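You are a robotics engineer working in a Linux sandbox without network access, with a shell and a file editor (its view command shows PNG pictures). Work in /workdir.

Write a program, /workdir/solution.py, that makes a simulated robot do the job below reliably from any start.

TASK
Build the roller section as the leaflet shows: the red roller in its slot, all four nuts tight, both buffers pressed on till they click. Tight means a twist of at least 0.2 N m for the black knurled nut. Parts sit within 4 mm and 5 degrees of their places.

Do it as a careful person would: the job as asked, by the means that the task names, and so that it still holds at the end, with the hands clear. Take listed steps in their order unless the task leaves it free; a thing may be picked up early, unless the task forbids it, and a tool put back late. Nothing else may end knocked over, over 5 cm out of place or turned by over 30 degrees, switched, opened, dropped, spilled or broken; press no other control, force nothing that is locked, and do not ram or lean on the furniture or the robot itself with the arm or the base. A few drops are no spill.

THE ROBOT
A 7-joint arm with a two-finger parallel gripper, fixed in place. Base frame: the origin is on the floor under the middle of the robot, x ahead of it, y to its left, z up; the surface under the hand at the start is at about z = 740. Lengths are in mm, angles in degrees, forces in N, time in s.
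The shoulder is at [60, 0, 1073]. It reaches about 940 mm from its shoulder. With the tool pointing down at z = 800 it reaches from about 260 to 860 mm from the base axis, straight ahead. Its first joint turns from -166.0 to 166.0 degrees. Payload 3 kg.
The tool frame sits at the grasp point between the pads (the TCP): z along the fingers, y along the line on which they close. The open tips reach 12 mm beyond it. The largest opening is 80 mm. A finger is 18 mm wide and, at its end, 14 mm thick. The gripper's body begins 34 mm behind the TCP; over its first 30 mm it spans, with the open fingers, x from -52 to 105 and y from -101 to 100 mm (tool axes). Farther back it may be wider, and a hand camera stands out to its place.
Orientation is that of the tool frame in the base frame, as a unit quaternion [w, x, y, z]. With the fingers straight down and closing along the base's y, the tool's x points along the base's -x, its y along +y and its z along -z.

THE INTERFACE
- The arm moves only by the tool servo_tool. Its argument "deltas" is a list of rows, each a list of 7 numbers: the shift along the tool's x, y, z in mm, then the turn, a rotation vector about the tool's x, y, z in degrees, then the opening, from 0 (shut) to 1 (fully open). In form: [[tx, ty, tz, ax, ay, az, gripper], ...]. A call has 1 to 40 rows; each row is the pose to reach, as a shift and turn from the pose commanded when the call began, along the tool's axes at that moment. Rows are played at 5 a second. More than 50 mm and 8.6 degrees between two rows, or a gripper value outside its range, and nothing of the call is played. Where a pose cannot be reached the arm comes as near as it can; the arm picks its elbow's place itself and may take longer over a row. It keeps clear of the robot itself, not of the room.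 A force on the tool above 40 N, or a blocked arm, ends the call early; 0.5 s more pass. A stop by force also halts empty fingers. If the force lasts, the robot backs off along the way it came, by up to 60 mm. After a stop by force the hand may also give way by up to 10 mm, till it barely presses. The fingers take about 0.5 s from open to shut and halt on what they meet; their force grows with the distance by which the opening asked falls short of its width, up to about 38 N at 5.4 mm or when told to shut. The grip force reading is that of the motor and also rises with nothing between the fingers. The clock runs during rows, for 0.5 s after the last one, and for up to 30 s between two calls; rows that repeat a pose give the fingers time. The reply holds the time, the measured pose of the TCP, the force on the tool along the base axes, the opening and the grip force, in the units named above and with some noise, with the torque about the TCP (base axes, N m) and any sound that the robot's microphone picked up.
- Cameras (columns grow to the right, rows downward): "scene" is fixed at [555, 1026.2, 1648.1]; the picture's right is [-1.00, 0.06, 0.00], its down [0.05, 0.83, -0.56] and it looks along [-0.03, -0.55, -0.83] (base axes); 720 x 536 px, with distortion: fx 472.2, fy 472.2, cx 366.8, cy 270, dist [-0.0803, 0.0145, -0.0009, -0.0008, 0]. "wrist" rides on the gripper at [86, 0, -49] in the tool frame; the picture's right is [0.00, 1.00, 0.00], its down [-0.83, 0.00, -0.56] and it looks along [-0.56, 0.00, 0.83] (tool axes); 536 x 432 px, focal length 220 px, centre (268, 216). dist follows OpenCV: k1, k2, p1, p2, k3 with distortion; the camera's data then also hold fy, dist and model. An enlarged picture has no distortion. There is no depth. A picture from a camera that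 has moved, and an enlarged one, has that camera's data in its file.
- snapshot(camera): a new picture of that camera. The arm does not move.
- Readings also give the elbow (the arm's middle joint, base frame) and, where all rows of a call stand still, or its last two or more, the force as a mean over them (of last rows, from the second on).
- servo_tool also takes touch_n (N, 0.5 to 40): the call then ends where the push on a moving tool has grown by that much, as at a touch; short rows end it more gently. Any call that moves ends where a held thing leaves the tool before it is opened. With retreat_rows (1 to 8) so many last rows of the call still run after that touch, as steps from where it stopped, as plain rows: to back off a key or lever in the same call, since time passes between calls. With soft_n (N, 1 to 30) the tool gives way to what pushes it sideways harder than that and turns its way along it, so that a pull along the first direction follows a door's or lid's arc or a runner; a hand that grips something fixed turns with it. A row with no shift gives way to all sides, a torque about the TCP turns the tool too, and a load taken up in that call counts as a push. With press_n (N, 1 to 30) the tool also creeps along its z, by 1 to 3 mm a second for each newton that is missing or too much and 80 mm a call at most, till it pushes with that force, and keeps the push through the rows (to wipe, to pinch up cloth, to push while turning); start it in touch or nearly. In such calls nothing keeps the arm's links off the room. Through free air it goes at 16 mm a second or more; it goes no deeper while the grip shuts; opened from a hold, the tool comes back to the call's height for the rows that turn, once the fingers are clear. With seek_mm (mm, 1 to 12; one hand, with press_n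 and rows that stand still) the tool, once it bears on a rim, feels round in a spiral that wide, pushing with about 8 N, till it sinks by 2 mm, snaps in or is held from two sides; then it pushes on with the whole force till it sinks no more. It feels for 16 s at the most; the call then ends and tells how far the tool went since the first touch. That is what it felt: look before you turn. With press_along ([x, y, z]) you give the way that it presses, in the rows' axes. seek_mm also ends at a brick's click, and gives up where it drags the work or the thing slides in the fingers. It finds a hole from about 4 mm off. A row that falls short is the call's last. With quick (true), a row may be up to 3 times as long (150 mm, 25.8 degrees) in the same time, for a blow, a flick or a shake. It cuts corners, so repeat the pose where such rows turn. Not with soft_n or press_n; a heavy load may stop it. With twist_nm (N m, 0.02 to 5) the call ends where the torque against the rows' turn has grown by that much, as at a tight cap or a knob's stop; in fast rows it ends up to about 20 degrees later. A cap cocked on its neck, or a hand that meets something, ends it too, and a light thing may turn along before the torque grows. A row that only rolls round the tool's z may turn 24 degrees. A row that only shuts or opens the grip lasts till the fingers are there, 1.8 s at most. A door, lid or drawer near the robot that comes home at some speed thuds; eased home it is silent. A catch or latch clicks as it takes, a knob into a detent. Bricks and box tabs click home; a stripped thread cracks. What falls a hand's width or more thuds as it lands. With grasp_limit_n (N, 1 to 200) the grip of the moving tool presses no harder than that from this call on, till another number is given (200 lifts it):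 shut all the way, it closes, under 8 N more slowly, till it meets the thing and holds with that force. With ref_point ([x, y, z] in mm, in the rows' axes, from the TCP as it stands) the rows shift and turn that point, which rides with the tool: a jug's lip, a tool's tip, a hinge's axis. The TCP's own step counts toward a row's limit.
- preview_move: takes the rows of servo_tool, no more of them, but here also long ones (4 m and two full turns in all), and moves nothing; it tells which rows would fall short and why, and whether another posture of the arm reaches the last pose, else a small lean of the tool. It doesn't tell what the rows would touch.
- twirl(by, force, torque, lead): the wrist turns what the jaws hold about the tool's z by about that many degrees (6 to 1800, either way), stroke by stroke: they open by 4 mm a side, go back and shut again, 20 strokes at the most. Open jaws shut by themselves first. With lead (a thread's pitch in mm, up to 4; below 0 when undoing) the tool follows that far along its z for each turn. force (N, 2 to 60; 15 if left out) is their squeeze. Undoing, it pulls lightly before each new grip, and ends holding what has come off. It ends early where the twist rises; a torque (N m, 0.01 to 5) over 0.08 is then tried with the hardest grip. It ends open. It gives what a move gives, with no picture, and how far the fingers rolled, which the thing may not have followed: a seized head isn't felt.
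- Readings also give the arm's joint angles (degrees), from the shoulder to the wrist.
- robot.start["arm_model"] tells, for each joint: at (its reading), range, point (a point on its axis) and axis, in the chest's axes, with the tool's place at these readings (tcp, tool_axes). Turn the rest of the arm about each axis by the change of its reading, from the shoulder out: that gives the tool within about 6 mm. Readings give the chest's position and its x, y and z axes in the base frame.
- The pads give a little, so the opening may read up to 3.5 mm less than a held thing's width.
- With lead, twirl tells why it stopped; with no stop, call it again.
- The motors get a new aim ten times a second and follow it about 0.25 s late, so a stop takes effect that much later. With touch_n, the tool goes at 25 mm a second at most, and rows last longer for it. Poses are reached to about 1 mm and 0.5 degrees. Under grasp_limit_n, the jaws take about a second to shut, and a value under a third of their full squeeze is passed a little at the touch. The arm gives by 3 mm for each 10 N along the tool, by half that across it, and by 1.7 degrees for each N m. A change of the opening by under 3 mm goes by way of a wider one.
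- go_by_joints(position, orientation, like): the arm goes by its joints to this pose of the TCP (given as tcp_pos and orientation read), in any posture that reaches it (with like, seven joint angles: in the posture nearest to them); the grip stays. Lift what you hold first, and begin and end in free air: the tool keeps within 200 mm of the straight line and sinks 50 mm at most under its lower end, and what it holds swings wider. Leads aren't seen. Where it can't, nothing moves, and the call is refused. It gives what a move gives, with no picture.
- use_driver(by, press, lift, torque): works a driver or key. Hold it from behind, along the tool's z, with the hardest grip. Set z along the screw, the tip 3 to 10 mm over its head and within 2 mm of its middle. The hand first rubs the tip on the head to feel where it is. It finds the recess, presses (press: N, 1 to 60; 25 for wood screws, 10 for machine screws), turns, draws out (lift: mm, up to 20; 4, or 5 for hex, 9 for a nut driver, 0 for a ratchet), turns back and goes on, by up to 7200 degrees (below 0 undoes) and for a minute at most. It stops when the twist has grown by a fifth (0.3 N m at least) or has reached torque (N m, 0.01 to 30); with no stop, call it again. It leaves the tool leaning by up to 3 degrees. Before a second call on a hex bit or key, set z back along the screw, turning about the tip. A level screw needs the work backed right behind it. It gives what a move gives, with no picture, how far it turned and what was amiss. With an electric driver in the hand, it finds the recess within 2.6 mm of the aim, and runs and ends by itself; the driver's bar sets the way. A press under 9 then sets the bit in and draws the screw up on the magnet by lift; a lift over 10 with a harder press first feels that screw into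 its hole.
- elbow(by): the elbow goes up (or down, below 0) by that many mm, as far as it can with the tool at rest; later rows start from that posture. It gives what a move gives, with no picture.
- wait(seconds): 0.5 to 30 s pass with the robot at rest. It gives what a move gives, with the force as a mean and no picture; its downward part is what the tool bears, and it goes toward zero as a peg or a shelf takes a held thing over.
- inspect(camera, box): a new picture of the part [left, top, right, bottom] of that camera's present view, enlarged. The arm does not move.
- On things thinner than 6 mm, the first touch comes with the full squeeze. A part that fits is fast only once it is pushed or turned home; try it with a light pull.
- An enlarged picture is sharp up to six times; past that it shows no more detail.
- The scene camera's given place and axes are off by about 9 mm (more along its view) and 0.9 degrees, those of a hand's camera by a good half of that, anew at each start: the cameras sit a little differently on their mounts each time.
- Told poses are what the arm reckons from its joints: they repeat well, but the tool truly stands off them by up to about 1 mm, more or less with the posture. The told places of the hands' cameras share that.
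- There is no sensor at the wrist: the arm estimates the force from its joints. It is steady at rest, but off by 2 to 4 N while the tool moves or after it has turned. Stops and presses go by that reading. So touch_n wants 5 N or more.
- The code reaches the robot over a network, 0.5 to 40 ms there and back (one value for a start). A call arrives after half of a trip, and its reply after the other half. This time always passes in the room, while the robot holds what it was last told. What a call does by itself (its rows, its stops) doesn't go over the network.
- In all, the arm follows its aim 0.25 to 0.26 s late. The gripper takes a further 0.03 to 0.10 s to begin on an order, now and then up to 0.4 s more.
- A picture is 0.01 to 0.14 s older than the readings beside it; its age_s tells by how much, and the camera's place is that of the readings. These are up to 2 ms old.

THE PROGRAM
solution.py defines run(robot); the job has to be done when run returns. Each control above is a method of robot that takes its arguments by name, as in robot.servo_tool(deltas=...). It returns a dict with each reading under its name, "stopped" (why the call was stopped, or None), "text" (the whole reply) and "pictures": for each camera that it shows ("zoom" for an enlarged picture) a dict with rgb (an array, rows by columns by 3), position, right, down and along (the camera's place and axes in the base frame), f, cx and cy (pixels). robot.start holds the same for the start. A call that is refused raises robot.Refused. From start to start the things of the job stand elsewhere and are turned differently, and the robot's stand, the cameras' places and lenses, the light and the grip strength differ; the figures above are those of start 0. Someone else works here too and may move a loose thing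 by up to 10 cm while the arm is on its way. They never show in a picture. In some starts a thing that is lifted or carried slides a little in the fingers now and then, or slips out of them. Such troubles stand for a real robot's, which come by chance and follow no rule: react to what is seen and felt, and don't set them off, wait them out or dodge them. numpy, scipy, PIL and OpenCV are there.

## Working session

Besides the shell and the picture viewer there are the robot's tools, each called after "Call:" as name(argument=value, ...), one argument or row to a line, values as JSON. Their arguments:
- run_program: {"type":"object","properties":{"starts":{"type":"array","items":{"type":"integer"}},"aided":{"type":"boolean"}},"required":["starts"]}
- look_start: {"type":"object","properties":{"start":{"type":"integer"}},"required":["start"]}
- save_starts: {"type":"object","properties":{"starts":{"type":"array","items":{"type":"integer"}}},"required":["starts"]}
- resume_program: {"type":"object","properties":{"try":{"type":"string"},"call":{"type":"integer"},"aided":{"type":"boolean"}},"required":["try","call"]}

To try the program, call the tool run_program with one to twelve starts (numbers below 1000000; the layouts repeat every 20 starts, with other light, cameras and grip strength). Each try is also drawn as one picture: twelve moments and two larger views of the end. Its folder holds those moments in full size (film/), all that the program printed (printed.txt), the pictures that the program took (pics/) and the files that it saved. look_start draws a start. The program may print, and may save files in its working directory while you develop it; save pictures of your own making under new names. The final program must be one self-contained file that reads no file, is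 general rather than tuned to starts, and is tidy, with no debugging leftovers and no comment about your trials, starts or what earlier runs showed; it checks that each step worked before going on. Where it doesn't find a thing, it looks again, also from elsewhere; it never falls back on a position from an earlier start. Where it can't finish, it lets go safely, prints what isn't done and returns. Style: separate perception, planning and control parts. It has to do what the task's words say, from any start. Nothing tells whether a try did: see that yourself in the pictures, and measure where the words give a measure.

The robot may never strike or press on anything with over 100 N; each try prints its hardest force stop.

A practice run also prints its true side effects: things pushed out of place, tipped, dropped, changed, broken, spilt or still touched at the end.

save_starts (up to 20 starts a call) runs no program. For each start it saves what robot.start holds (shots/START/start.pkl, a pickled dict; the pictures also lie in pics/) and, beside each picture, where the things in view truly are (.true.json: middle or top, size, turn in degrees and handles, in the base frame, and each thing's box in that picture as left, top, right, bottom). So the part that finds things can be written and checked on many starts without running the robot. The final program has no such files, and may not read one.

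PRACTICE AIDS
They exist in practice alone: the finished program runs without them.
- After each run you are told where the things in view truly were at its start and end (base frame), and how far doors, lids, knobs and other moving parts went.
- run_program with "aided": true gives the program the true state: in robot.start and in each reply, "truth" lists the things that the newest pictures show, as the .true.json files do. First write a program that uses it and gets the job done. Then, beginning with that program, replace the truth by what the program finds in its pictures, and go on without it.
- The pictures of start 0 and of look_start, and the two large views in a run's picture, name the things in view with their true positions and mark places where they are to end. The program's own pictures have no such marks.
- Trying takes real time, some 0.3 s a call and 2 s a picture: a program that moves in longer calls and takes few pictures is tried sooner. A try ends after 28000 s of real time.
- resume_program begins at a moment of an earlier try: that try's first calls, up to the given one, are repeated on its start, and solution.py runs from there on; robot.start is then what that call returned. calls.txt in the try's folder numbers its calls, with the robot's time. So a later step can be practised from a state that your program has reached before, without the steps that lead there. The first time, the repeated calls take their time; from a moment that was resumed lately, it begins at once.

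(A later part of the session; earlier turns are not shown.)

```bash
cd /workdir && cat src/1_perception.py
```

```text
# ======================================================================================
# Perception
# ======================================================================================

BENCH_RGB = np.array([0.90, 1.0, 0.88])
# Ranges of lightness, red over blue and green over both, each as (low, high, softness).
COLOURS = {
    'bench': ((0.3, 9, 0.1), (-0.1, 0.13, 0.06), (0.07, 0.2, 0.03)),
    'paper': ((0.55, 9, 0.15), (0.05, 0.27, 0.04), (-0.02, 0.075, 0.03)),
    'steel': ((0.85, 9, 0.7), (-0.3, 0.3, 0.1), (-0.1, 0.09, 0.06)),
    'dark': ((-9, 0.58, 0.25), (-0.4, 0.3, 0.2), (-0.2, 0.12, 0.08)),
    'black': ((-9, 0.48, 0.2), (-0.4, 0.65, 0.2), (-0.2, 0.12, 0.08)),
    'grey': ((0.27, 1.15, 0.14), (-0.25, 0.09, 0.08), (-0.1, 0.06, 0.04)),
    'lit grey': ((0.47, 1.15, 0.2), (-0.25, 0.09, 0.08), (-0.1, 0.06, 0.04)),
    'wood': ((0.3, 9, 0.1), (0.38, 1.0, 0.15), (0.0, 0.22, 0.06)),
    'yellow': ((0.15, 9, 0.1), (0.8, 9, 0.3), (0.27, 9, 0.15)),
    'red': ((0.15, 9, 0.1), (0.55, 9, 0.4), (-9, -0.25, 0.2)),
    'blue': ((0.1, 9, 0.1), (-9, -0.5, 0.4), (-9, 9, 1)),
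}


def likeness(colour, rgb):
    """How well balanced pixels fit a colour's name, from 0 to 1."""
    r, g, b = np.moveaxis(rgb + 0.03, -1, 0)
    fit = 1.0
    for value, (low, high, soft) in zip(((r + g + b) / 3, np.log(r / b), np.log(g * g / (r * b)) / 2), COLOURS[colour]):
        fit = fit * np.clip(np.minimum(value - low, high - value) / soft + 0.5, 0, 1)
    return fit


def told_pose(picture):
    axes = np.column_stack([picture[key] for key in ('right', 'down', 'along')])
    return Pose(picture['position'], Rotation.from_matrix(axes).as_matrix())


class Camera:
    """A camera's gain for each colour, and the correction that takes its told pose to its true one."""

    def __init__(self, name, picture):
        self.name, self.picture, self.on_hand = name, picture, name == 'wrist'
        self.gain, self.correction = None, Pose()
        self.samples, self.mount, self.offset = [], Pose(HAND_CAMERA), np.zeros(3)

    def learn_mount(self, picture, tool):
        """The hand camera's told pose is the tool's with a mount on it, plus an offset that is fixed in the room."""
        self.samples.append((tool, told_pose(picture)))
        rows = [np.hstack([tool.R, np.eye(3)]) for tool, _ in self.samples] + [0.1 * np.eye(3, 6)]
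        misfits = [told.p - tool(HAND_CAMERA) for tool, told in self.samples] + [np.zeros(3)]
        shift, self.offset = np.linalg.lstsq(np.vstack(rows), np.concatenate(misfits))[0].reshape(2, 3)
        axes = Rotation.from_matrix([tool.R.T @ told.R for tool, told in self.samples]).mean().as_matrix()
        self.mount = Pose(HAND_CAMERA + shift, axes)

    def tool_at(self, picture):
        return told_pose(picture).shifted(-self.offset) @ self.mount.inverse()


class View:
    """One picture, with where it was taken from and what of the robot stood in its way."""

    def __init__(self, camera, picture, told, blockers, weight=1.0):
        self.camera, self.told, self.blockers, self.weight = camera, told, blockers, weight
        self.rgb = cv2.GaussianBlur(np.asarray(picture['rgb'], np.float32), (0, 0), 0.7)
        self.size = np.array(self.rgb.shape[1::-1])
        self.focal = np.array([picture['f'], picture.get('fy', picture['f'])])
        self.centre = np.array([picture['cx'], picture['cy']]) - 0.5
        self.dist, self.gain = picture.get('dist'), camera.gain

    pose = property(lambda self: self.told.shifted(-self.camera.offset) @ self.camera.correction)

    def project(self, points):
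        q = self.pose.local(points)
        xy = q[..., :2] / np.maximum(q[..., 2:], 1.0)
        if self.dist is not None:
            k1, k2, p1, p2, k3 = self.dist
            r2 = np.minimum((xy ** 2).sum(axis=-1, keepdims=True), 1.5)
            skew = 2 * (xy @ [p2, p1])[..., None]
            xy = xy * (1 + r2 * (k1 + r2 * (k2 + r2 * k3)) + skew) + r2 * [p2, p1]
        return xy * self.focal + self.centre

    def scale(self, points):
        """Pixels per mm at the points."""
        return self.focal[0] / np.maximum(self.pose.local(points)[..., 2], 1.0)

    def shows(self, points, solids=()):
        pixels, eye = self.project(points), self.pose.p
        shown = ((pixels > 3) & (pixels < self.size - 4)).all(axis=1)
        nearer = points + 4 * unit(eye - points)
        for solid in (*self.blockers, *solids):
            if shown.any():
                shown[shown] = ~solid.hides(eye, nearer[shown], 0.7)
        return shown

    def sample(self, pixels):
        """Balanced colours at a two-dimensional array of pixels."""
        return self.gain * cv2.remap(self.rgb, pixels.astype(np.float32), None, cv2.INTER_LINEAR,
                                     borderMode=cv2.BORDER_REPLICATE)

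    def balance(self, bench_points):
        """Sets the gains so that the bench has its usual colour, if enough of it shows."""
        points = bench_points[self.shows(bench_points)]
        if len(points) < 40:
            return
        self.gain = 1.0
        raw = self.sample(self.project(points)[None])[0] + 1
        green = np.log(raw[:, 1] ** 2 / (raw[:, 0] * raw[:, 2])) / 2
        bench = (green > 0.06) & (green < 0.25) & (raw[:, 1] > 0.95 * raw[:, 0]) & (raw[:, 1] > 90)
        if bench.sum() >= 30 or self.camera.gain is None:
            self.camera.gain = BENCH_RGB / np.median(raw[bench] if bench.sum() >= 30 else raw, axis=0)
        self.gain = self.camera.gain


class Trace:
    """The edges that one view shows near the outlines of a model's convex faces."""

    STEPS = np.arange(-27, 24)

    def __init__(self, view, pose, faces, solids, reach):
        self.view = view
        outlines = [self.outline(pose, face) for face in faces]
        points, normals = (np.vstack(column) for column in zip(*outlines))
        colours = np.repeat([face.colour for face in faces], [len(o[0]) for o in outlines])
        shown = view.shows(pose(points), solids)
        self.points, self.normals, self.shown = points[shown], normals[shown], shown.sum()
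        self.share = self.shown / sum(face.rim / face.spacing for face in faces)
        self.targets, self.scale = view.project(pose(self.points)), view.scale(pose(self.points))
        if self.shown:
            self.search(colours[shown], reach)
        self.noise = np.hypot(0.35, max(faces[0].ragged, 0 if view.camera.on_hand else 0.3) * self.scale)

    def outline(self, pose, face):
        corners = face.corners[self.view.pose.local(pose(face.corners))[:, 2] > 8]
        if len(corners) < 3:
            return np.zeros((0, 3)), np.zeros((0, 2))
        pixels = self.view.project(pose(corners))
        ring = cv2.convexHull(pixels.astype(np.float32), returnPoints=False)[:, 0]
        ring = np.append(ring, ring[0])
        run = np.append(0, np.cumsum(np.linalg.norm(np.diff(corners[ring], axis=0), axis=1)))
        at = np.arange(face.spacing / 2, run[-1], face.spacing)
        points = np.column_stack([np.interp(at, run, corners[ring, k]) for k in range(3)])
        tangents = unit(np.diff(pixels[ring], axis=0))[np.searchsorted(run, at) - 1]
        return points, tangents[:, ::-1] * [1, -1]

    def search(self, colours, reach):
        """Moves each target along its normal to the best edge, and drops those that find none."""
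        pitch = np.maximum(max(reach / 20, 0.25) * self.scale, 0.6)
        lines = self.targets[:, None] + (pitch[:, None] * self.STEPS)[..., None] * self.normals[:, None]
        rgb = self.view.sample(lines)
        own = np.zeros(rgb.shape[:2])
        for colour in set(colours):
            own[colours == colour] = likeness(colour, rgb[colours == colour])
        steps = self.STEPS[7:-3]

        def along(values, shift):
            return values[:, 7 + shift:7 + shift + len(steps)]

        contrast = np.linalg.norm(along(rgb, 1) - along(rgb, -1), axis=2)
        offset = pitch[:, None] * steps / np.maximum(reach * self.scale, 2.5)[:, None]
        inside = np.max([along(own, -2), along(own, -3), 0.4 * along(own, -7)], axis=0)
        outside = np.minimum(along(own, 2), along(own, 3))
        merit = np.sqrt(contrast) * inside * (1 - 0.75 * outside) * np.exp(-offset ** 2) * (abs(offset) <= 1)
        rows, best = np.arange(len(rgb)), merit.argmax(axis=1).clip(3, merit.shape[1] - 4)
        found = (merit[rows, best] > 0.05) & (contrast[rows, best] > 0.05)
        for _ in range(2):
            best = best + np.stack([contrast[rows, best + k] for k in (-1, 0, 1)]).argmax(axis=0) - 1
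        before, peak, after = (contrast[rows, best + k] for k in (-1, 0, 1))
        shift = np.clip((after - before) / np.maximum(4 * peak - 2 * before - 2 * after, 1e-6), -0.5, 0.5)
        self.targets = self.targets + (pitch * (steps[best] + shift))[:, None] * self.normals
        self.points, self.normals, self.targets, self.scale = (
            array[found] for array in (self.points, self.normals, self.targets, self.scale))

    def misfit(self, pose, swell):
        """How far the outline, swollen by so many mm, lies outside the edges, in units of their noise."""
        pixels = ((self.view.project(pose(self.points)) - self.targets) * self.normals).sum(axis=1)
        return (pixels + swell * self.scale) / self.noise


def align(views, faces, place, spread, solids, reaches):
    """Finds the values x, each expected within its spread of zero, for which the faces at place(x) fit
    the edges in the views. Returns that pose and the share of the visible outline that bears it out."""
    spread = np.append(spread, 0.25)
    x = np.zeros(len(spread))
    for reach in reaches:
        pose = place(x[:-1] * spread[:-1])
        traces = [Trace(view, pose, faces, solids(pose), reach) for view in views]

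        def misfit(values):
            placed = place(values[:-1] * spread[:-1])
            return np.concatenate([trace.misfit(placed, values[-1] * spread[-1]) for trace in traces])

        errors = misfit(x)
        slopes = np.column_stack([(misfit(x + 0.01 * axis) - errors) / 0.01 for axis in np.eye(len(x))])
        tolerance = np.concatenate([np.maximum(reach * t.scale / t.noise / 3, 1.5) for t in traces])
        trust = np.concatenate([np.full(len(t.points), t.view.weight * min(1, 40 / max(t.shown, 1))) for t in traces])
        step = np.zeros(len(x))
        for _ in range(6):
            weights = trust / tolerance / (1 + ((errors + slopes @ step) / tolerance) ** 2) ** 2
            step = -np.linalg.solve(slopes.T * weights @ slopes + np.eye(len(x)), slopes.T * weights @ errors + x)
        x += step
        x[-1] = np.clip(x[-1], -1.5, 1.5)
    matched = np.sum(abs(misfit(x)) < 4)
    shown = sum(trace.shown for trace in traces)
    return place(x[:-1] * spread[:-1]), matched / max(shown, 1) * min(1, 4 * sum(t.share for t in traces))


WIDE, NARROW = (12, 8, 5, 3, 2, 1.5), (4, 2.5, 1.5, 1.2)
# How high above the bench a loose part's underside may be: on a holder, hung between the rails, on top of the frame.
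LEVELS = (7, 24, 52)


def refit(views, kind, pose, doubt, solids, reaches):
    """The part of that kind near pose as the views show it. doubt is how far off pose may be: in mm sideways,
    in mm up or down, and in degrees."""
    spread = np.repeat(np.array(doubt, float), (2, 1, 3))
    if kind.round_axis is not None:
        spread[3 + kind.round_axis] = 0

    def place(x):
        return Pose(pose.p + x[:3], pose.R @ turn(x[3:]))

    return Part(kind, *align(views, kind.faces, place, spread, lambda _: solids, reaches))


class Chart:
    """A map of a level rectangle of the bench, on which patterns of colour are sought."""

    def __init__(self, pose, half, cell):
        self.pose, self.half, self.cell = pose, np.array(half), cell
        xs, ys = (np.arange(-h, h + cell / 2, cell) for h in half)
        self.shape, self.points = (len(xs), len(ys)), pose(grid(xs, ys, (0,)))

    def paint(self, views, colour, height, solids=()):
        """How much of the colour the views show at that height: from -1 to 1, and 0 where none sees it."""
        points = self.points + self.pose.z * height
        total, count = np.zeros(self.shape), np.zeros(self.shape)
        for view in views:
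            shown = view.shows(points, solids).reshape(self.shape)
            total += shown * (2 * likeness(colour, view.sample(view.project(points).reshape(*self.shape, 2))) - 1)
            count += shown
        return (total / np.maximum(count, 1)).astype(np.float32)

    def gaps(self, taken):
        """Each cell's distance from the nearest one that is taken."""
        return self.cell * (cv2.distanceTransform((~taken).astype(np.uint8), cv2.DIST_L2, 3) - 0.5)

    def kernel(self, patches, yaw):
        size = int(max(np.hypot(*np.max(np.abs([low, high]), axis=0)) for low, high, _ in patches) / self.cell) + 1
        steps = np.arange(-size, size + 1) * self.cell
        q = (grid(steps, steps, (0,)) @ turn(Z * yaw))[:, :2]
        label = np.full(len(q), -1)
        for index, (low, high, _) in enumerate(patches):
            label[((q >= low) & (q <= high)).all(axis=1)] = index
        kernel = sum(weight * (label == k) / max(np.sum(label == k), 1) for k, (*_, weight) in enumerate(patches))
        return kernel.reshape(len(steps), -1).astype(np.float32)

    def matches(self, views, pattern, yaws, spacing, solids=()):
        """Yields the poses that suit a pattern, best first. Its layers are (colour, height, patches), and a
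        patch is (low corner, high corner, weight); later patches cover earlier ones."""
        layers = [(self.paint(views, colour, height, solids), patches) for colour, height, patches in pattern]
        scores = np.array([sum(cv2.filter2D(paint, -1, self.kernel(patches, yaw), borderType=cv2.BORDER_CONSTANT)
                               for paint, patches in layers).ravel() for yaw in yaws])
        best = scores.max(axis=0) / sum(abs(patch[2]) for _, patches in layers for patch in patches)
        while best.max() > 0.15:
            k = best.argmax()
            pose = Pose(self.points[k], self.pose.R @ turn(Z * yaws[scores[:, k].argmax()]))
            yield pose
            best[(abs(pose.local(self.points)[:, :2]) <= spacing).all(axis=1)] = 0


FRAME_PATTERN = [
    ('bench', 15, [((-265, -110), (265, 110), 1), ((-235, -80), (235, 80), 0)]),
    ('dark', 15, [((-250, -95), (250, 95), -1), ((-220, -66), (220, 66), 0), ((-190, -25), (190, 25), 1)]),
    ('steel', RAIL_TOP, [((-195, -52), (195, -38), 0.5), ((-195, 38), (195, 52), 0.5),
                         ((204, -30), (222, 30), 0.4), ((-222, -30), (-204, 30), -0.4)])]


def leaflet_pattern():
    layers = [('paper', 0, [((-LEAFLET_HALF, -20), (LEAFLET_HALF, -2), -1)])]
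    for height in (10, 50, 100):
        y = height * np.tan(np.radians(LEAFLET_LEAN))
        layers.append(('paper', height, [((-LEAFLET_HALF - 30, y - 6), (LEAFLET_HALF + 30, y + 6), -0.4),
                                         ((-LEAFLET_HALF, y - 6), (LEAFLET_HALF, y + 6), 0.6)]))
    return layers


def spot_frame(view, chart):
    """Roughly where the frame stands, or None. The likeliest places by colour are tried against the edges."""
    matches = itertools.islice(chart.matches([view], FRAME_PATTERN, np.arange(0, 360, 4), (50, 50)), 8)
    fits = [align([view], PLAIN_FRAME, pose.nudged, (15, 15, 4, 0.1, 0.1, 3), frame_solids, (14, 10, 7, 4))
            for pose in matches]
    pose, seen = max(fits, key=lambda fit: fit[1], default=(None, 0))
    return upright((*pose.p[:2], BENCH_Z), heading(pose.x)) if seen > 0.55 else None


def fit_frame(views, faces, frame, spread, camera_spread, reaches):
    """Fits the frame to one camera's views, and with it that camera's correction."""
    camera, correction = views[0].camera, views[0].camera.correction

    def place(x):
        camera.correction = correction.nudged(x[6:])
        return frame.nudged(x[:6])

    return align(views, faces, place, np.concatenate([spread, camera_spread]), frame_solids, reaches)


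def true_up_wrist(views, frame):
    """Fits the frame and the hand camera to each other. Returns the frame's pose and how well it is borne out."""
    frame = upright((*frame.p[:2], BENCH_Z), heading(frame.x))
    for faces, reaches in ((PLAIN_FRAME, (14, 10, 7, 4, 2.5)), (SLOTTED_FRAME, (2.5, 1.5, 1.5))):
        frame, seen = fit_frame(views, faces, frame, (10, 10, 0.1, 0.05, 0.05, 2), (5, 5, 7, 0.6, 0.6, 0.6), reaches)
    return frame, seen


def aim_scene(view, frame):
    """Corrects the scene camera roughly, so that it sees the frame where the frame is."""
    apparent = spot_frame(view, Chart(frame, (300, 300), 6)) or frame
    view.camera.correction = view.told.inverse() @ frame @ apparent.inverse() @ view.pose


def true_up_scene(views, frame):
    """Fits the scene camera to the frame: first to its plate, and at last to its upper faces alone."""
    stages = (PLAIN_FRAME[:2], (12, 10, 8, 5)), (PLAIN_FRAME, (5, 3, 2)), (SLOTTED_FRAME[1:], (3, 2, 1.5, 1.5))
    for faces, reaches in stages:
        fit_frame(views, faces, frame, np.zeros(6), (8, 8, 15, 0.8, 0.8, 0.8), reaches)


def find_leaflet(views, chart):
    """The leaflet's stand, from views of its front, or None."""
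    for pose in itertools.islice(chart.matches(views, leaflet_pattern(), np.arange(0, 360, 3), (100, 100)), 5):
        pose, seen = align(views, LEAFLET_FACES, pose.nudged, (15, 15, 1, 0.3, 0.1, 3), lambda _: (), (20, 12, 6, 3, 2))
        if seen > 0.55:
            return pose
    return None


def read_red_slot(views, leaflet):
    """The slot in which the leaflet's view from above shows the red roller, or None."""
    chart = Chart(leaflet @ SHEET @ Pose(TOP_VIEW_MIDDLE), TOP_VIEW_HALF, 0.5)
    across = chart.pose.local(chart.points)[:, 0]
    bars, red, buffers = (across[chart.paint(views, colour, 0).ravel() > 0] for colour in ('blue', 'red', 'yellow'))
    if len(bars) < 400 or len(red) < 200 or len(buffers) < 30:
        return None
    left, right = np.percentile(bars, [0.5, 99.5])
    middle = (left + right) / 2
    along = (np.median(red) - middle) / (right - left) * 2 * (STUD_X - NUT.half[0]) * np.sign(np.median(buffers) - middle)
    slot = int(abs(SLOTS - along).argmin())
    return slot if abs(SLOTS[slot] - along) < 20 else None


def candidates(views, kind, count, chart, world):
    """Yields, for each level and attitude in which a part of the kind can lie, the likeliest few on the chart."""
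    screens = leaflet_solids(world.leaflet) + world.assembly()
    colours = ('grey', 'lit grey') if kind is GREY_ROLLER else (kind.faces[0].colour,)
    for tipped, rise, colour in itertools.product(kind.attitudes, LEVELS, colours):
        half = abs(turn(X * tipped) @ kind.half)
        core = np.maximum(half[:2] - 3, 4)
        pattern = [(colour, rise + half[2],
                    [(-half[:2] - 11, half[:2] + 11, -0.7), (-half[:2] - 3, half[:2] + 3, 0), (-core, core, 1)])]
        yaws = [0] if half[0] == half[1] else np.arange(0, 180, 2 if kind is BAR else 15)
        matches = chart.matches(views, pattern, yaws, (2 * half[0] - 8, 2 * half[1] + 2), screens)
        fits = [refit(views, kind, pose @ Pose(Z * (rise + half[2]), turn(X * tipped)), (6, 6, 5), screens, WIDE)
                for pose in itertools.islice((pose for pose in matches if world.in_range(pose.p)), count)]
        yield [part for part in fits if part.seen > kind.proof and world.has_room_for(part)]


def find_parts(views, kind, count, chart, world):
    """Up to count loose parts of a kind. The usual ways for them to lie are tried first."""
    pool, parts = [], []
    for more in candidates(views, kind, count + 7, chart, world) if count else ():
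        pool, parts = sorted(pool + more, key=world.credit, reverse=True), []
        for part in pool:
            if not any(part.overlaps(other, views) for other in parts + world.fitted if other.kind is kind):
                parts.append(part)
        if len(parts) >= count and world.credit(parts[count - 1]) > kind.sure:
            break
    return parts[:count]


def measure(views, part, world):
    """A loose part's pose from close views. If it does not lie as it seemed to, the spot is searched afresh."""
    kind, solids = part.kind, world.solids(without=part)

    def best_fit(guesses):
        turns = {BAR: (0, 90), BUFFER: (0, 180)}.get(kind, (0,))
        starts = [squared(Part(kind, guess.pose @ Pose(R=turn(X * angle))), 45 if kind is BAR else 10)
                  for guess in guesses for angle in turns]
        fits = [refit(views, kind, start.pose, (5, 5, 4), solids, WIDE)
                for start in starts if kind is not BUFFER or start.pose.z[2] > -0.7]
        return max(fits, key=lambda fit: fit.seen)

    found = best_fit([part])
    if found.seen < kind.sure and kind is not BAR:
        spot = Chart(upright((*part.pose.p[:2], BENCH_Z)), (2.5 * max(kind.half),) * 2, 2)
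        others = [other for more in candidates(views, kind, 2, spot, world) for other in more
                  if np.linalg.norm(level(other.pose.p - part.pose.p)) < 30]
        found = best_fit([part, *others])
    return squared(found, 12 if kind is BAR else 4)


def squared(part, within):
    """The part set level, if it is within so many degrees of that; a bar keeps the slope of its length."""
    up = unit(Z - part.pose.x * part.pose.x[2]) if part.kind is BAR else Z
    tip = min((shortest_turn(axis, up) for axis in (*part.pose.R.T, *-part.pose.R.T)), key=np.linalg.norm)
    return Part(part.kind, part.pose.turned(tip), part.seen) if np.linalg.norm(tip) <= within else part


class Wood:
    """Where the racks, the rest and the tray are."""

    TOP = 12.0

    def __init__(self, views, chart, solids):
        self.chart, self.gaps = chart, chart.gaps(chart.paint(views, 'wood', self.TOP, solids) >= 0.2)

    def distance(self, points):
        q = self.chart.pose.local(points)
        cells = np.clip(np.round((q[:, :2] + self.chart.half) / self.chart.cell), 0, np.array(self.chart.shape) - 1)
        return np.maximum(self.gaps[tuple(cells.astype(int).T)], q[:, 2] - self.TOP)


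def open_spots(views, chart, world):
    """A few roomy places on the bare bench that are in front of the leaflet and easy to reach."""
    room = chart.gaps(chart.paint(views, 'bench', 0, world.solids()) < 0.1).ravel()
    room[world.leaflet.local(chart.points)[:, 1] > -55] = 0
    room[np.linalg.norm(level(chart.points - SHOULDER), axis=1) > 665] = 0
    spots = []
    while room.max() > 40 and len(spots) < 4:
        spots.append(chart.points[room.argmax()])
        room[np.linalg.norm(chart.points - spots[-1], axis=1) < 70] = 0
    return spots
```

```bash
cd /workdir && cat src/2_planning.py
```

```text
# ======================================================================================
# Planning
# ======================================================================================

SHOULDER, UPPER_ARM, FOREARM, WRIST_OFFSET, WRIST_HEIGHT = np.array([60.0, 0, 1073]), 326.6, 392.8, 88.0, 207.0
FOREARM_KINK, LINK_RADIUS = 12.1, 65.0
ROLL_MIDDLE, ROLL_RANGE = 225.0, 138.0
DOWN = np.diag([1.0, -1.0, -1.0])
STANDOFF, CARRY_HEIGHT = 70.0, 26.0
# A part counts as an obstacle once this share of its outline has been seen.
KNOWN = 0.6


def tool_pose(p, yaw, lean=(0, 0, 0)):
    """The tool pointing down with its x heading along yaw, then tipped by the rotation vector lean."""
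    return Pose(p, turn(lean) @ turn(Z * yaw) @ DOWN)


def yaw_and_lean(tool):
    """Undoes tool_pose, counting the yaw so that it runs with the last joint."""
    lean = shortest_turn(-Z, tool.z)
    return wrap(heading(turn(-lean) @ tool.x), heading(tool.p - SHOULDER) + ROLL_MIDDLE), lean


def straight(start, goal, step, turn_step=8.0):
    """Poses from start to goal, eased at both ends, that never take the last joint past its stop."""
    (yaw0, lean0), (yaw1, lean1) = yaw_and_lean(start), yaw_and_lean(goal)
    angle = np.hypot(yaw1 - yaw0, np.linalg.norm(lean1 - lean0))
    need = max(np.linalg.norm(goal.p - start.p) / step, angle / turn_step)
    count = int(np.ceil(need)) + 2 if need > 1 else 1
    k = np.arange(count) + 0.5
    shares = np.cumsum(np.minimum(np.minimum(k, count - k), 2))
    return [tool_pose(start.p + s * (goal.p - start.p), yaw0 + s * (yaw1 - yaw0), lean0 + s * (lean1 - lean0))
            for s in shares / shares[-1]]


def way_through(stops, step):
    return stops[:1] + [pose for a, b in zip(stops, stops[1:]) for pose in straight(a, b, step)]


def posture(tool):
    """Elbow, wrist and the last joint's distance from its middle, with the elbow up; None if out of reach."""
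    flange = tool.p - WRIST_HEIGHT * tool.z
    forearm = unit(flange - SHOULDER)
    for _ in range(3):
        outward = unit(forearm - (forearm @ tool.z) * tool.z)
        wrist = flange - WRIST_OFFSET * outward
        span, way = np.linalg.norm(wrist - SHOULDER), unit(wrist - SHOULDER)
        if span > UPPER_ARM + FOREARM - 12:
            return None
        hinge = unit(np.cross(way, Z))
        lift = np.degrees(np.arccos((UPPER_ARM ** 2 + span ** 2 - FOREARM ** 2) / (2 * UPPER_ARM * span)))
        elbow = SHOULDER + UPPER_ARM * turn(hinge * lift) @ way
        forearm = turn(-hinge * FOREARM_KINK) @ unit(wrist - elbow)
    return elbow, wrist, wrap(heading(tool.R.T @ outward) - ROLL_MIDDLE)


@functools.cache
def hand_skin(opening):
    """Points on the hand in the tool's axes, and the room that each of them should keep."""
    body = [Solid.spanning(Pose(), *span).skin(7 if span[1][2] > -60 else 16) for span in HAND_BODY]
    fingers = np.vstack([solid.skin(4) for solid in finger_solids(Pose(), opening)])
    points = np.vstack([*body, fingers])
    return points, np.where(np.arange(len(points)) < len(points) - len(fingers), 2.5, 0.5)


class World:
    """What is known of the bench: the frame, the leaflet, the wooden holders and the parts."""

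    def __init__(self, frame, leaflet):
        self.frame, self.leaflet, self.wood, self.spots = frame, leaflet, None, []
        self.loose, self.fitted, self.phantoms, self.failed_grasps = [], [], [], []

    def assembly(self):
        return frame_solids(self.frame) + [solid for part in self.fitted for solid in part.solids()]

    def solids(self, without=None):
        parts = [solid for part in self.loose + self.fitted if part is not without and part.seen > KNOWN
                 for solid in part.solids()]
        return frame_solids(self.frame) + leaflet_solids(self.leaflet) + parts

    def gaps(self, points, solids):
        """Each point's distance from the bench and the solids; only small distances are exact."""
        gaps = points[:, 2] - self.frame.p[2]
        middle = points.mean(axis=0)
        radius = np.linalg.norm(points - middle, axis=1).max() + 20
        for solid in solids:
            if solid.distance(middle[None])[0] < radius:
                gaps = np.minimum(gaps, solid.distance(points))
        return gaps

    def credit(self, part):
        """How much to believe in a part: less where a close look has shown nothing before."""
        misses = sum(other.kind is part.kind and np.linalg.norm(other.pose.p - part.pose.p) < 30 for other in self.phantoms)
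        return part.seen - 0.3 * misses

    def in_range(self, point):
        """Whether the hand might get at something there: not too far off, and not behind the leaflet."""
        x, y, _ = self.leaflet.local(point)
        return np.linalg.norm(level(point - SHOULDER)) < 940 and (abs(x) > LEAFLET_HALF + 10 or y < 5)

    def has_room_for(self, part):
        """Whether a part could be there: not inside the frame, and not afloat."""
        fixed = self.assembly()
        lowest = part.corners()[:, 2].min() - self.frame.p[2]
        resting = lowest < 24 or self.gaps(part.corners(), fixed).min() < 5
        core = part.pose(0.75 * part.kind.faces[0].corners) - Z * np.clip(lowest, -10, 0)
        return resting and np.mean(self.gaps(core, fixed) < -2.5) < 0.05

    def by_frame(self, part):
        return (abs(self.frame.local(part.pose.p)[:2]) < np.add(PLATE_HALF, 30)).all()

    def accounted_for(self, load):
        """Whether the whereabouts of all the parts are known."""
        known = [part for part in self.loose + self.fitted if part.seen > KNOWN]
        return all(sum(part.kind is kind for part in [*known, load]) >= kind.count for kind in KINDS)

    def clearance(self, tool, opening, solids):
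        """The room to spare round the hand and the arm; below zero where the pose is not to be taken."""
        arm = posture(tool)
        if arm is None or abs(arm[2]) > ROLL_RANGE:
            return -np.inf
        joints = (SHOULDER, arm[0], arm[1], tool.p - WRIST_HEIGHT * tool.z)
        links = np.vstack([np.linspace(a, b, 15) for a, b in zip(joints, joints[1:])])
        skin, keep = hand_skin(round(opening))
        points = tool(skin)
        gaps = self.gaps(points, solids)
        if self.wood:
            gaps = np.minimum(gaps, self.wood.distance(points))
        sway = LINK_RADIUS + max(angle_between(tool.z, -Z) - 20, 0)
        return min((gaps - keep).min(), leaflet_solids(self.leaflet)[0].distance(links).min() - sway)

    def open_approach(self, tool, opening, solids):
        """Whether the hand can come to the pose along its own axis."""
        return all(self.clearance(backed(tool, by), opening, solids) > 0 for by in (0, 12, 35, STANDOFF))

    def route(self, start, goal, opening, load=None):
        """Poses to pass on the way from start to goal. load is a carried part, posed in the tool's axes."""
        solids, skin = self.solids(), load and np.vstack([solid.skin(6) for solid in load.solids()])

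        def room(tool):
            gap = self.clearance(tool, opening, solids)
            return min(gap, self.gaps(tool(skin), solids).min()) if load else gap

        needed = min(8, room(start) - 1, room(goal) - 1)
        turning_place = self.frame.p - 40 * self.leaflet.y
        low, high = sorted((start.p[2], goal.p[2]))
        ways = list(itertools.product((high, high + 40, low + 100, low, high + 100, high + 220),
                                      ([], [Pose(turning_place, start.R)], [Pose(turning_place, goal.R)])))
        may_roll = load and load.kind is not BAR
        if may_roll:
            detours = (self.ways_down_frame if load.kind in ROLLERS else self.ways_round_frame)(start, goal)
            ways[:0] = itertools.product((high, high + 15, high + 40), detours)
        for height, detour in ways:
            stops = [start, *[Pose((*place.p[:2], height), place.R) for place in (start, *detour, goal)], goal]
            if all(room(tool) >= needed for tool in way_through(stops, 25)):
                if may_roll and self.accounted_for(load):
                    stops = [start, *self.lowered(way_through(stops[1:-1], 15), start, goal, load, room), goal]
                return [b for a, b in zip(stops, stops[1:]) if apart(a, b) > 0.01]
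        raise Trouble('there is no clear way for the arm')

    def lowered(self, way, start, goal, load, room):
        """The way brought down as near to the bench as there is room for, so that a load has no long fall."""
        def lowest(tool):
            while tool(load.corners())[:, 2].min() > self.frame.p[2] + CARRY_HEIGHT + 4 and room(tool) > 14:
                tool = tool.shifted(-4 * Z)
            return tool.p[2]

        heights = np.array([start.p[2], *map(lowest, way), goal.p[2]])
        heights = np.max([heights[:-2], heights[1:-1], heights[2:]], axis=0)
        steps = np.arange(len(way))
        heights = (heights - 18 * abs(steps - steps[:, None])).max(axis=1)
        return [Pose((*tool.p[:2], height), tool.R) for tool, height in zip(way, heights)]

    def ways_down_frame(self, start, goal):
        """A detour that brings a roller in from the frame's end, where one that slips just drops onto the rails."""
        (x, y, _), there = self.frame.local([start.p, goal.p])
        return [[Pose(self.frame((-265, 0, 0)), goal.R)]] if x < 0 and abs(y) > 20 > abs(there[1]) else []

    def ways_round_frame(self, start, goal):
        """Detours that keep a small part from being carried over the rollers, where no finger could follow it."""
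        line = self.frame.local(np.linspace(start.p, goal.p, 30))
        if not (abs(line[:, :2]) < (STUD_X - 20, PLATE_HALF[1] + 20)).all(axis=1).any():
            return []
        y = np.sign(line[-1, 1]) * (PLATE_HALF[1] + 55)
        return [[Pose(self.frame((line[0, 0], y, 0)), first.R), Pose(self.frame((line[-1, 0], y, 0)), second.R)]
                for first, second in ((start, goal), (start, start), (goal, goal))]


def backed(tool, by):
    return tool.shifted(-by * tool.z)


def apart(a, b, lever=57.0):
    """How far two poses differ in mm, with their turn counted at the end of a lever."""
    return np.linalg.norm(a.p - b.p) + lever * np.radians(np.linalg.norm(rotvec(a.R.T @ b.R)))


class Seat:
    """Where a part is set down, how far above that it first meets the frame, and how far it then travels on."""

    def __init__(self, name, kind, pose, entry, travel=0):
        self.name, self.kind, self.pose, self.entry = name, kind, pose, entry
        self.part = Part(kind, pose.shifted(-Z * travel), 1.0)

    def holds(self, part):
        """Whether the part, as it was seen, is in this place."""
        off = np.linalg.norm(part.corners() - self.part.corners(), axis=1).max()
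        return part.seen > 0.8 * self.kind.proof and off < 3.5


def plan_seats(world, red_slot):
    """The leaflet's steps in order. The rollers go in from the buffers' end, and the bar farther from the
    leaflet goes on first."""
    frame = world.frame
    sides = (-1, 1) if frame.local(world.leaflet.p)[1] > 0 else (1, -1)
    nut_z = RAIL_TOP + 2 * BAR.half[2] + NUT.half[2] + NUT_TRAVEL
    groups = (
        ('roller', [(RED_ROLLER if k == red_slot else GREY_ROLLER, (x, 0, AXLE_Z)) for k, x in enumerate(SLOTS)][::-1], 29),
        ('bar', [(BAR, (0, side * RAIL_Y, RAIL_TOP + BAR.half[2])) for side in sides], STUD_TOP - RAIL_TOP),
        ('nut', [(NUT, (x, side * RAIL_Y, nut_z)) for side in sides for x in (-STUD_X, STUD_X)], 4.5),
        ('buffer', [(BUFFER, (PIN_X, side * PIN_Y, BLOCK_TOP + BUFFER.half[2])) for side in sides], PIN_TOP - BLOCK_TOP))
    return [Seat(f'{name} {number}', kind, frame @ Pose(place), entry, NUT_TRAVEL * (kind is NUT))
            for name, places, entry in groups for number, (kind, place) in enumerate(places, 1)]


class Hold:
    """A way to grip a part: the tool's pose in the part's axes, the width between the pads, and its cost.

    The plain hold comes down the part's z with the pads closing along its y. It may be moved along x, and turned
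    as a whole. pitch tips it about the line of closing, and lean sideways, which the closing pads then undo."""

    def __init__(self, width, rise, along=0, pitch=0, lean=0, cost=0, turned=(0, 0, 0)):
        def tool(side_lean):
            return Pose(X * along, turn(turned) @ turn(X * side_lean) @ turn(Y * pitch)) @ tool_pose(Z * rise, 0)

        self.width, self.tool, self.closed = width, tool(lean), tool(0)
        self.cost = cost + abs(lean) + abs(pitch) / 4


def both_ways(*angles):
    return list(dict.fromkeys(sign * angle for angle in angles for sign in (1, -1)))


# A roller is held by its hubs. A bar is held half a slot off its middle, so that a finger fits between two drums.
HUB_HOLDS = [Hold(74, 18.5, lean=lean, cost=3 * abs(lean)) for lean in both_ways(0, 3)]
CARRYING_HOLDS = {
    GREY_ROLLER: HUB_HOLDS,
    RED_ROLLER: HUB_HOLDS,
    BAR: [Hold(16, 10, along, lean=lean, cost=cost)
          for along, cost in ((-32, 0), (32, 8)) for lean in both_ways(0, 3, 6)],
    NUT: [Hold(26, rise, pitch=pitch, cost=rise) for rise in (12.5, 14) for pitch in both_ways(0, 10, 20)],
    BUFFER: [Hold(24, 16, pitch=pitch) for pitch in both_ways(0, 10, 20)]}

# These holds only serve to bring a part out into the open. The slanting ones also let the hand turn it upright.
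DRUM_HOLDS = ([Hold(48, 7, turned=Z * 90, pitch=pitch) for pitch in both_ways(0, 15, 30)]
              + [Hold(48, 20, turned=Z * 90, pitch=pitch) for pitch in both_ways(45, 60)]
              + [Hold(DRUM_LENGTH, 25)])
FREEING_HOLDS = {
    GREY_ROLLER: DRUM_HOLDS,
    RED_ROLLER: DRUM_HOLDS,
    BAR: [Hold(width, rise + shallow, along, pitch, lean, shallow, X * tipped)
          for width, rise, tipped in ((16, 8, 0), (8, 11, 90)) for shallow in (0, 2, 4) for along in both_ways(189)
          for pitch in both_ways(0, 12, 24) for lean in both_ways(0, 7, 14, 21)],
    NUT: [Hold(26, 15.5, pitch=pitch) for pitch in both_ways(0, 15, 30)]
         + [Hold(26, rise, pitch=pitch) for rise in (6, 12) for pitch in both_ways(90, 70, 58, 46)]
         + [Hold(11, rise, turned=X * 90) for rise in (5, 12)],
    BUFFER: [Hold(24, rise, pitch=pitch) for rise in (5, 10) for pitch in both_ways(90, 70, 110, 130)]
            + [Hold(24, rise, pitch=pitch) for rise in (12, 16) for pitch in both_ways(41, 45)]
            + [Hold(40, rise, turned=X * 90) for rise in (5, 12)] + [Hold(24, 25)]}
# How far a part may be tipped, and which ways it may be turned, when it is set down in the open.
RESTING_ATTITUDES = {GREY_ROLLER: ((0,), (0, 90)), RED_ROLLER: ((0,), (0, 90)),
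                     NUT: ((0, 35, 90), (0, 180)), BUFFER: ((0, 12, 90), (0, 180))}


def symmetries(kind):
    """The turns that leave a part looking as it did."""
    if kind is BAR:
        return [Pose(R=turn(180 * axis)) for axis in (0 * X, X, Y, Z)]
    flips = (0,) if kind is BUFFER else (0, 180)
    return [Pose(R=turn(X * flip) @ turn(np.eye(3)[kind.round_axis] * spin))
            for flip in flips for spin in range(0, 360, 15)]


def ranked(kind, pose, holds, now):
    """The (tool pose, hold) pairs for a part at pose, the least awkward first."""
    options, yaw_now = [], yaw_and_lean(now)[0]
    for symmetry, hold in itertools.product(symmetries(kind), holds):
        tool = pose @ symmetry @ hold.tool
        if tool.z[2] < -0.55:
            yaw, lean = yaw_and_lean(tool)
            roll = abs(yaw - heading(tool.p - SHOULDER) - ROLL_MIDDLE)
            cost = hold.cost + np.linalg.norm(lean) + abs(yaw - yaw_now) / 60 + max(0, roll - 100) / 3
            options.append((cost, tool, hold))
    return [option[1:] for option in sorted(options, key=lambda option: option[0])]


class Grasp:
    def __init__(self, tool, hold, opening):
        self.tool, self.hold, self.opening = tool, hold, opening


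def grasps(world, part, holds, now, was=None):
    """Yields the grasps that the hand has room for. A part that is only imagined there gives its real self as was."""
    solids = world.solids(without=was or part)
    spares = (7,) if part.kind is NUT else (6,) if part.kind in ROLLERS else (16, 9)

    def failures(option):
        return sum(apart(option[0], failed) < 5 for failed in world.failed_grasps)

    for tool, hold in sorted(ranked(part.kind, part.pose, holds, now), key=failures):
        for opening in hold.width + np.array(spares, float):
            if world.open_approach(tool, opening, solids) and body_clears(tool, part):
                yield Grasp(tool, hold, opening)
                break


def body_clears(tool, part):
    skin, keep = hand_skin(FULL_OPENING)
    return part.solids()[0].distance(tool(skin[keep > 1])).min() > 2


class Grip:
    """How a part sits in the hand: a hold as it was measured."""

    def __init__(self, kind, tool, width):
        self.kind, self.tool, self.width, self.cost = kind, tool, width, 0

    release = property(lambda self: min(self.width + 9, FULL_OPENING))

    def load(self):
        return Part(self.kind, self.tool.inverse())


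def plan_placing(world, seat, grip, now, was=None):
    """The tool's pose that brings the gripped part to its seat, or None."""
    solids, above = world.solids(without=was), {BAR: 8, NUT: 1, BUFFER: 1}.get(seat.kind, 3.5)
    opening = min(grip.release + 5, FULL_OPENING)
    for tool, _ in ranked(seat.kind, seat.pose, [grip], now):
        if all(world.clearance(tool.shifted(Z * rise), opening, solids) > 0 for rise in (above, 40)):
            return tool
    return None


def plan_pick(world, part, seat, now, was=None):
    """A grasp from which the part can go straight to its seat, or None."""
    usable = {}
    for grasp in grasps(world, part, CARRYING_HOLDS[part.kind], now, was):
        if grasp.hold not in usable:
            grip = Grip(part.kind, grasp.hold.closed, grasp.hold.width)
            usable[grasp.hold] = plan_placing(world, seat, grip, now, was or part)
        if usable[grasp.hold]:
            return grasp
    return None


def choose_part(world, seat, now):
    """The loose part to take next, or None: first any that lies on the frame, then those in front of the others."""
    def rank(part):
        depth = world.leaflet.local(part.pose.p)[1]
        return part.seen < KNOWN, depth + 0.3 * np.linalg.norm(part.pose.p - seat.pose.p)

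    parts = sorted((part for part in world.loose if part.kind is seat.kind), key=rank)
    parts = [part for part in parts if world.by_frame(part)] or parts
    easy = (part for part in parts if plan_pick(world, squared(part, 25), seat, now, part))
    return next(itertools.chain(easy, parts), None)


def plan_freeing(world, part, seat, now):
    """For a part that cannot go straight to its seat: a grasp and a resting place in the open, or None. A nut or
    buffer that cannot be set down so that it rights itself is laid crosswise on its side, for a second go."""
    kind = part.kind
    spots = sorted(world.spots, key=lambda spot: np.linalg.norm(spot - part.pose.p))[:2]
    attitudes = itertools.product(*RESTING_ATTITUDES[kind])
    for (tipped, yaw), spot in itertools.product(attitudes, spots):
        height = abs(turn(X * tipped) @ kind.half)[2]
        pose = upright(spot + Z * height, heading(spot - SHOULDER) + yaw) @ Pose(R=turn(X * tipped))
        rest = Seat('the open bench', kind, pose, 10)
        rest.part = squared(rest.part, 40)
        if tipped == 90 or plan_pick(world, rest.part, seat, now, part):
            holds = [hold for hold in FREEING_HOLDS[kind] + CARRYING_HOLDS[kind]
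                     if plan_placing(world, rest, Grip(kind, hold.closed, hold.width), now, part)]
            grasp = next(grasps(world, part, holds, now), None)
            if grasp:
                return grasp, rest
    return None


def plan_making_way(world, roller_seat, bar_seat, now):
    """The tool's pose at which a squeeze of the drum slides a seated roller away from the bar's side, or None."""
    tool = plan_placing(world, roller_seat, Grip(roller_seat.kind, tool_pose(Z * 28, 0), DRUM_LENGTH), now)
    return tool and tool.shifted(1.4 * unit(level(world.frame.p - bar_seat.pose.p)))


def plan_pull(world, bar, seat, now):
    """For a bar that the hand cannot take by its middle: a grasp of one end, and the tool's poses that pull it
    lengthwise into the open and, if it stands on edge, tip it over. None if there is no such way."""
    solids, on_edge = world.solids(without=bar), abs(bar.pose.z[2]) < 0.7
    for grasp in itertools.islice(grasps(world, bar, FREEING_HOLDS[BAR], now), 6):
        way = bar.pose.x * np.sign(bar.pose.local(grasp.tool.p)[0])
        out, lifted = unit(level(way)), grasp.tool.shifted(Z * 2)
        for distance in range(0, 300, 15):
            pulled, tool = bar.pose.shifted(out * distance), lifted.shifted(out * distance)
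            if world.clearance(tool, grasp.hold.width, solids) < 0:
                break
            lying = Part(BAR, upright((*pulled.p[:2], world.frame.p[2] + BAR.half[2]), heading(out)) if on_edge else pulled)
            if distance < 30 or not plan_pick(world, Part(BAR, lying.pose.shifted(-15 * out)), seat, now, bar):
                continue
            if not on_edge:
                return grasp, [lifted, tool]
            tip = tool(Z * 11)
            for rise, roll in itertools.product((20, 26, 34), (40, -40)):
                rolled = tool.turned(way * (roll + rotvec_about(way, tool.z, -Z)), tip).shifted(Z * rise)
                if world.clearance(rolled, grasp.opening, solids) > 0:
                    return grasp, [lifted, tool, tool.shifted(Z * rise), rolled]
    return None


def rotvec_about(axis, a, b):
    return shortest_turn(a - axis * (a @ axis), b - axis * (b @ axis)) @ axis


def within_reach(tool):
    """The pose, drawn towards the robot as far as is needed to reach it with ease."""
    outward = unit(level(tool.p - SHOULDER))
    nearer = (tool.shifted(-outward * by) for by in range(0, 400, 10))
    return next((pose for pose in nearer if posture(pose.shifted(outward * 10))), tool)


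def overview_poses(frame, second):
    """High places from which the hand camera sees the whole bench, looking towards the robot or away from it."""
    inward = unit(level(SHOULDER - frame.p))
    places = ((-200, 90), (280, 130), (40, 150)) if second else ((0, -10), (-260, -30), (290, 50))
    points = [frame((x, 0, 340)) + inward * offset for x, offset in places]
    return [within_reach(tool_pose(p, heading(p - SHOULDER) + (180 if second else 335))) for p in points]


def calibration_poses(frame):
    """Low places over both ends of the frame, with the hand turned two ways."""
    yaw = wrap(heading(frame.x), heading(frame.p - SHOULDER) + 270)
    yaw += 0 if abs(yaw - heading(frame.p - SHOULDER) - 270) < 90 else 180
    poses = []
    for end, turned in ((-1, 0), (-1, -90), (1, -90), (1, 0)):
        tool = tool_pose(frame((150 * end, 0, 185)), yaw + turned)
        poses.append(tool.shifted(-25 * tool.x))
    return poses


def inspection_poses(world, part, now):
    """Two places from which the hand camera sees a part well."""
    middle = part.pose.p
    axis = part.pose.x if part.kind is BAR else world.frame.x
    yaw = min((wrap(heading(axis) + flip, heading(middle - SHOULDER) + 260) for flip in (0, 180)),
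              key=lambda angle: abs(angle - heading(middle - SHOULDER) - 260))
    solids, poses = world.solids(), []
    for side in (-80, 10):
        over = middle + bearing(yaw) * (100 if part.kind is BAR else 0) + side * world.leaflet.y
        options = [tool_pose(over + Z * rise + unit(level(SHOULDER - over)) * pull, yaw)
                   for pull in (0, 50, 100, 160) for rise in (115, 160, 220)]
        poses += itertools.islice((tool for tool in options if world.clearance(tool, FULL_OPENING, solids) > 12), 1)
    return poses
```

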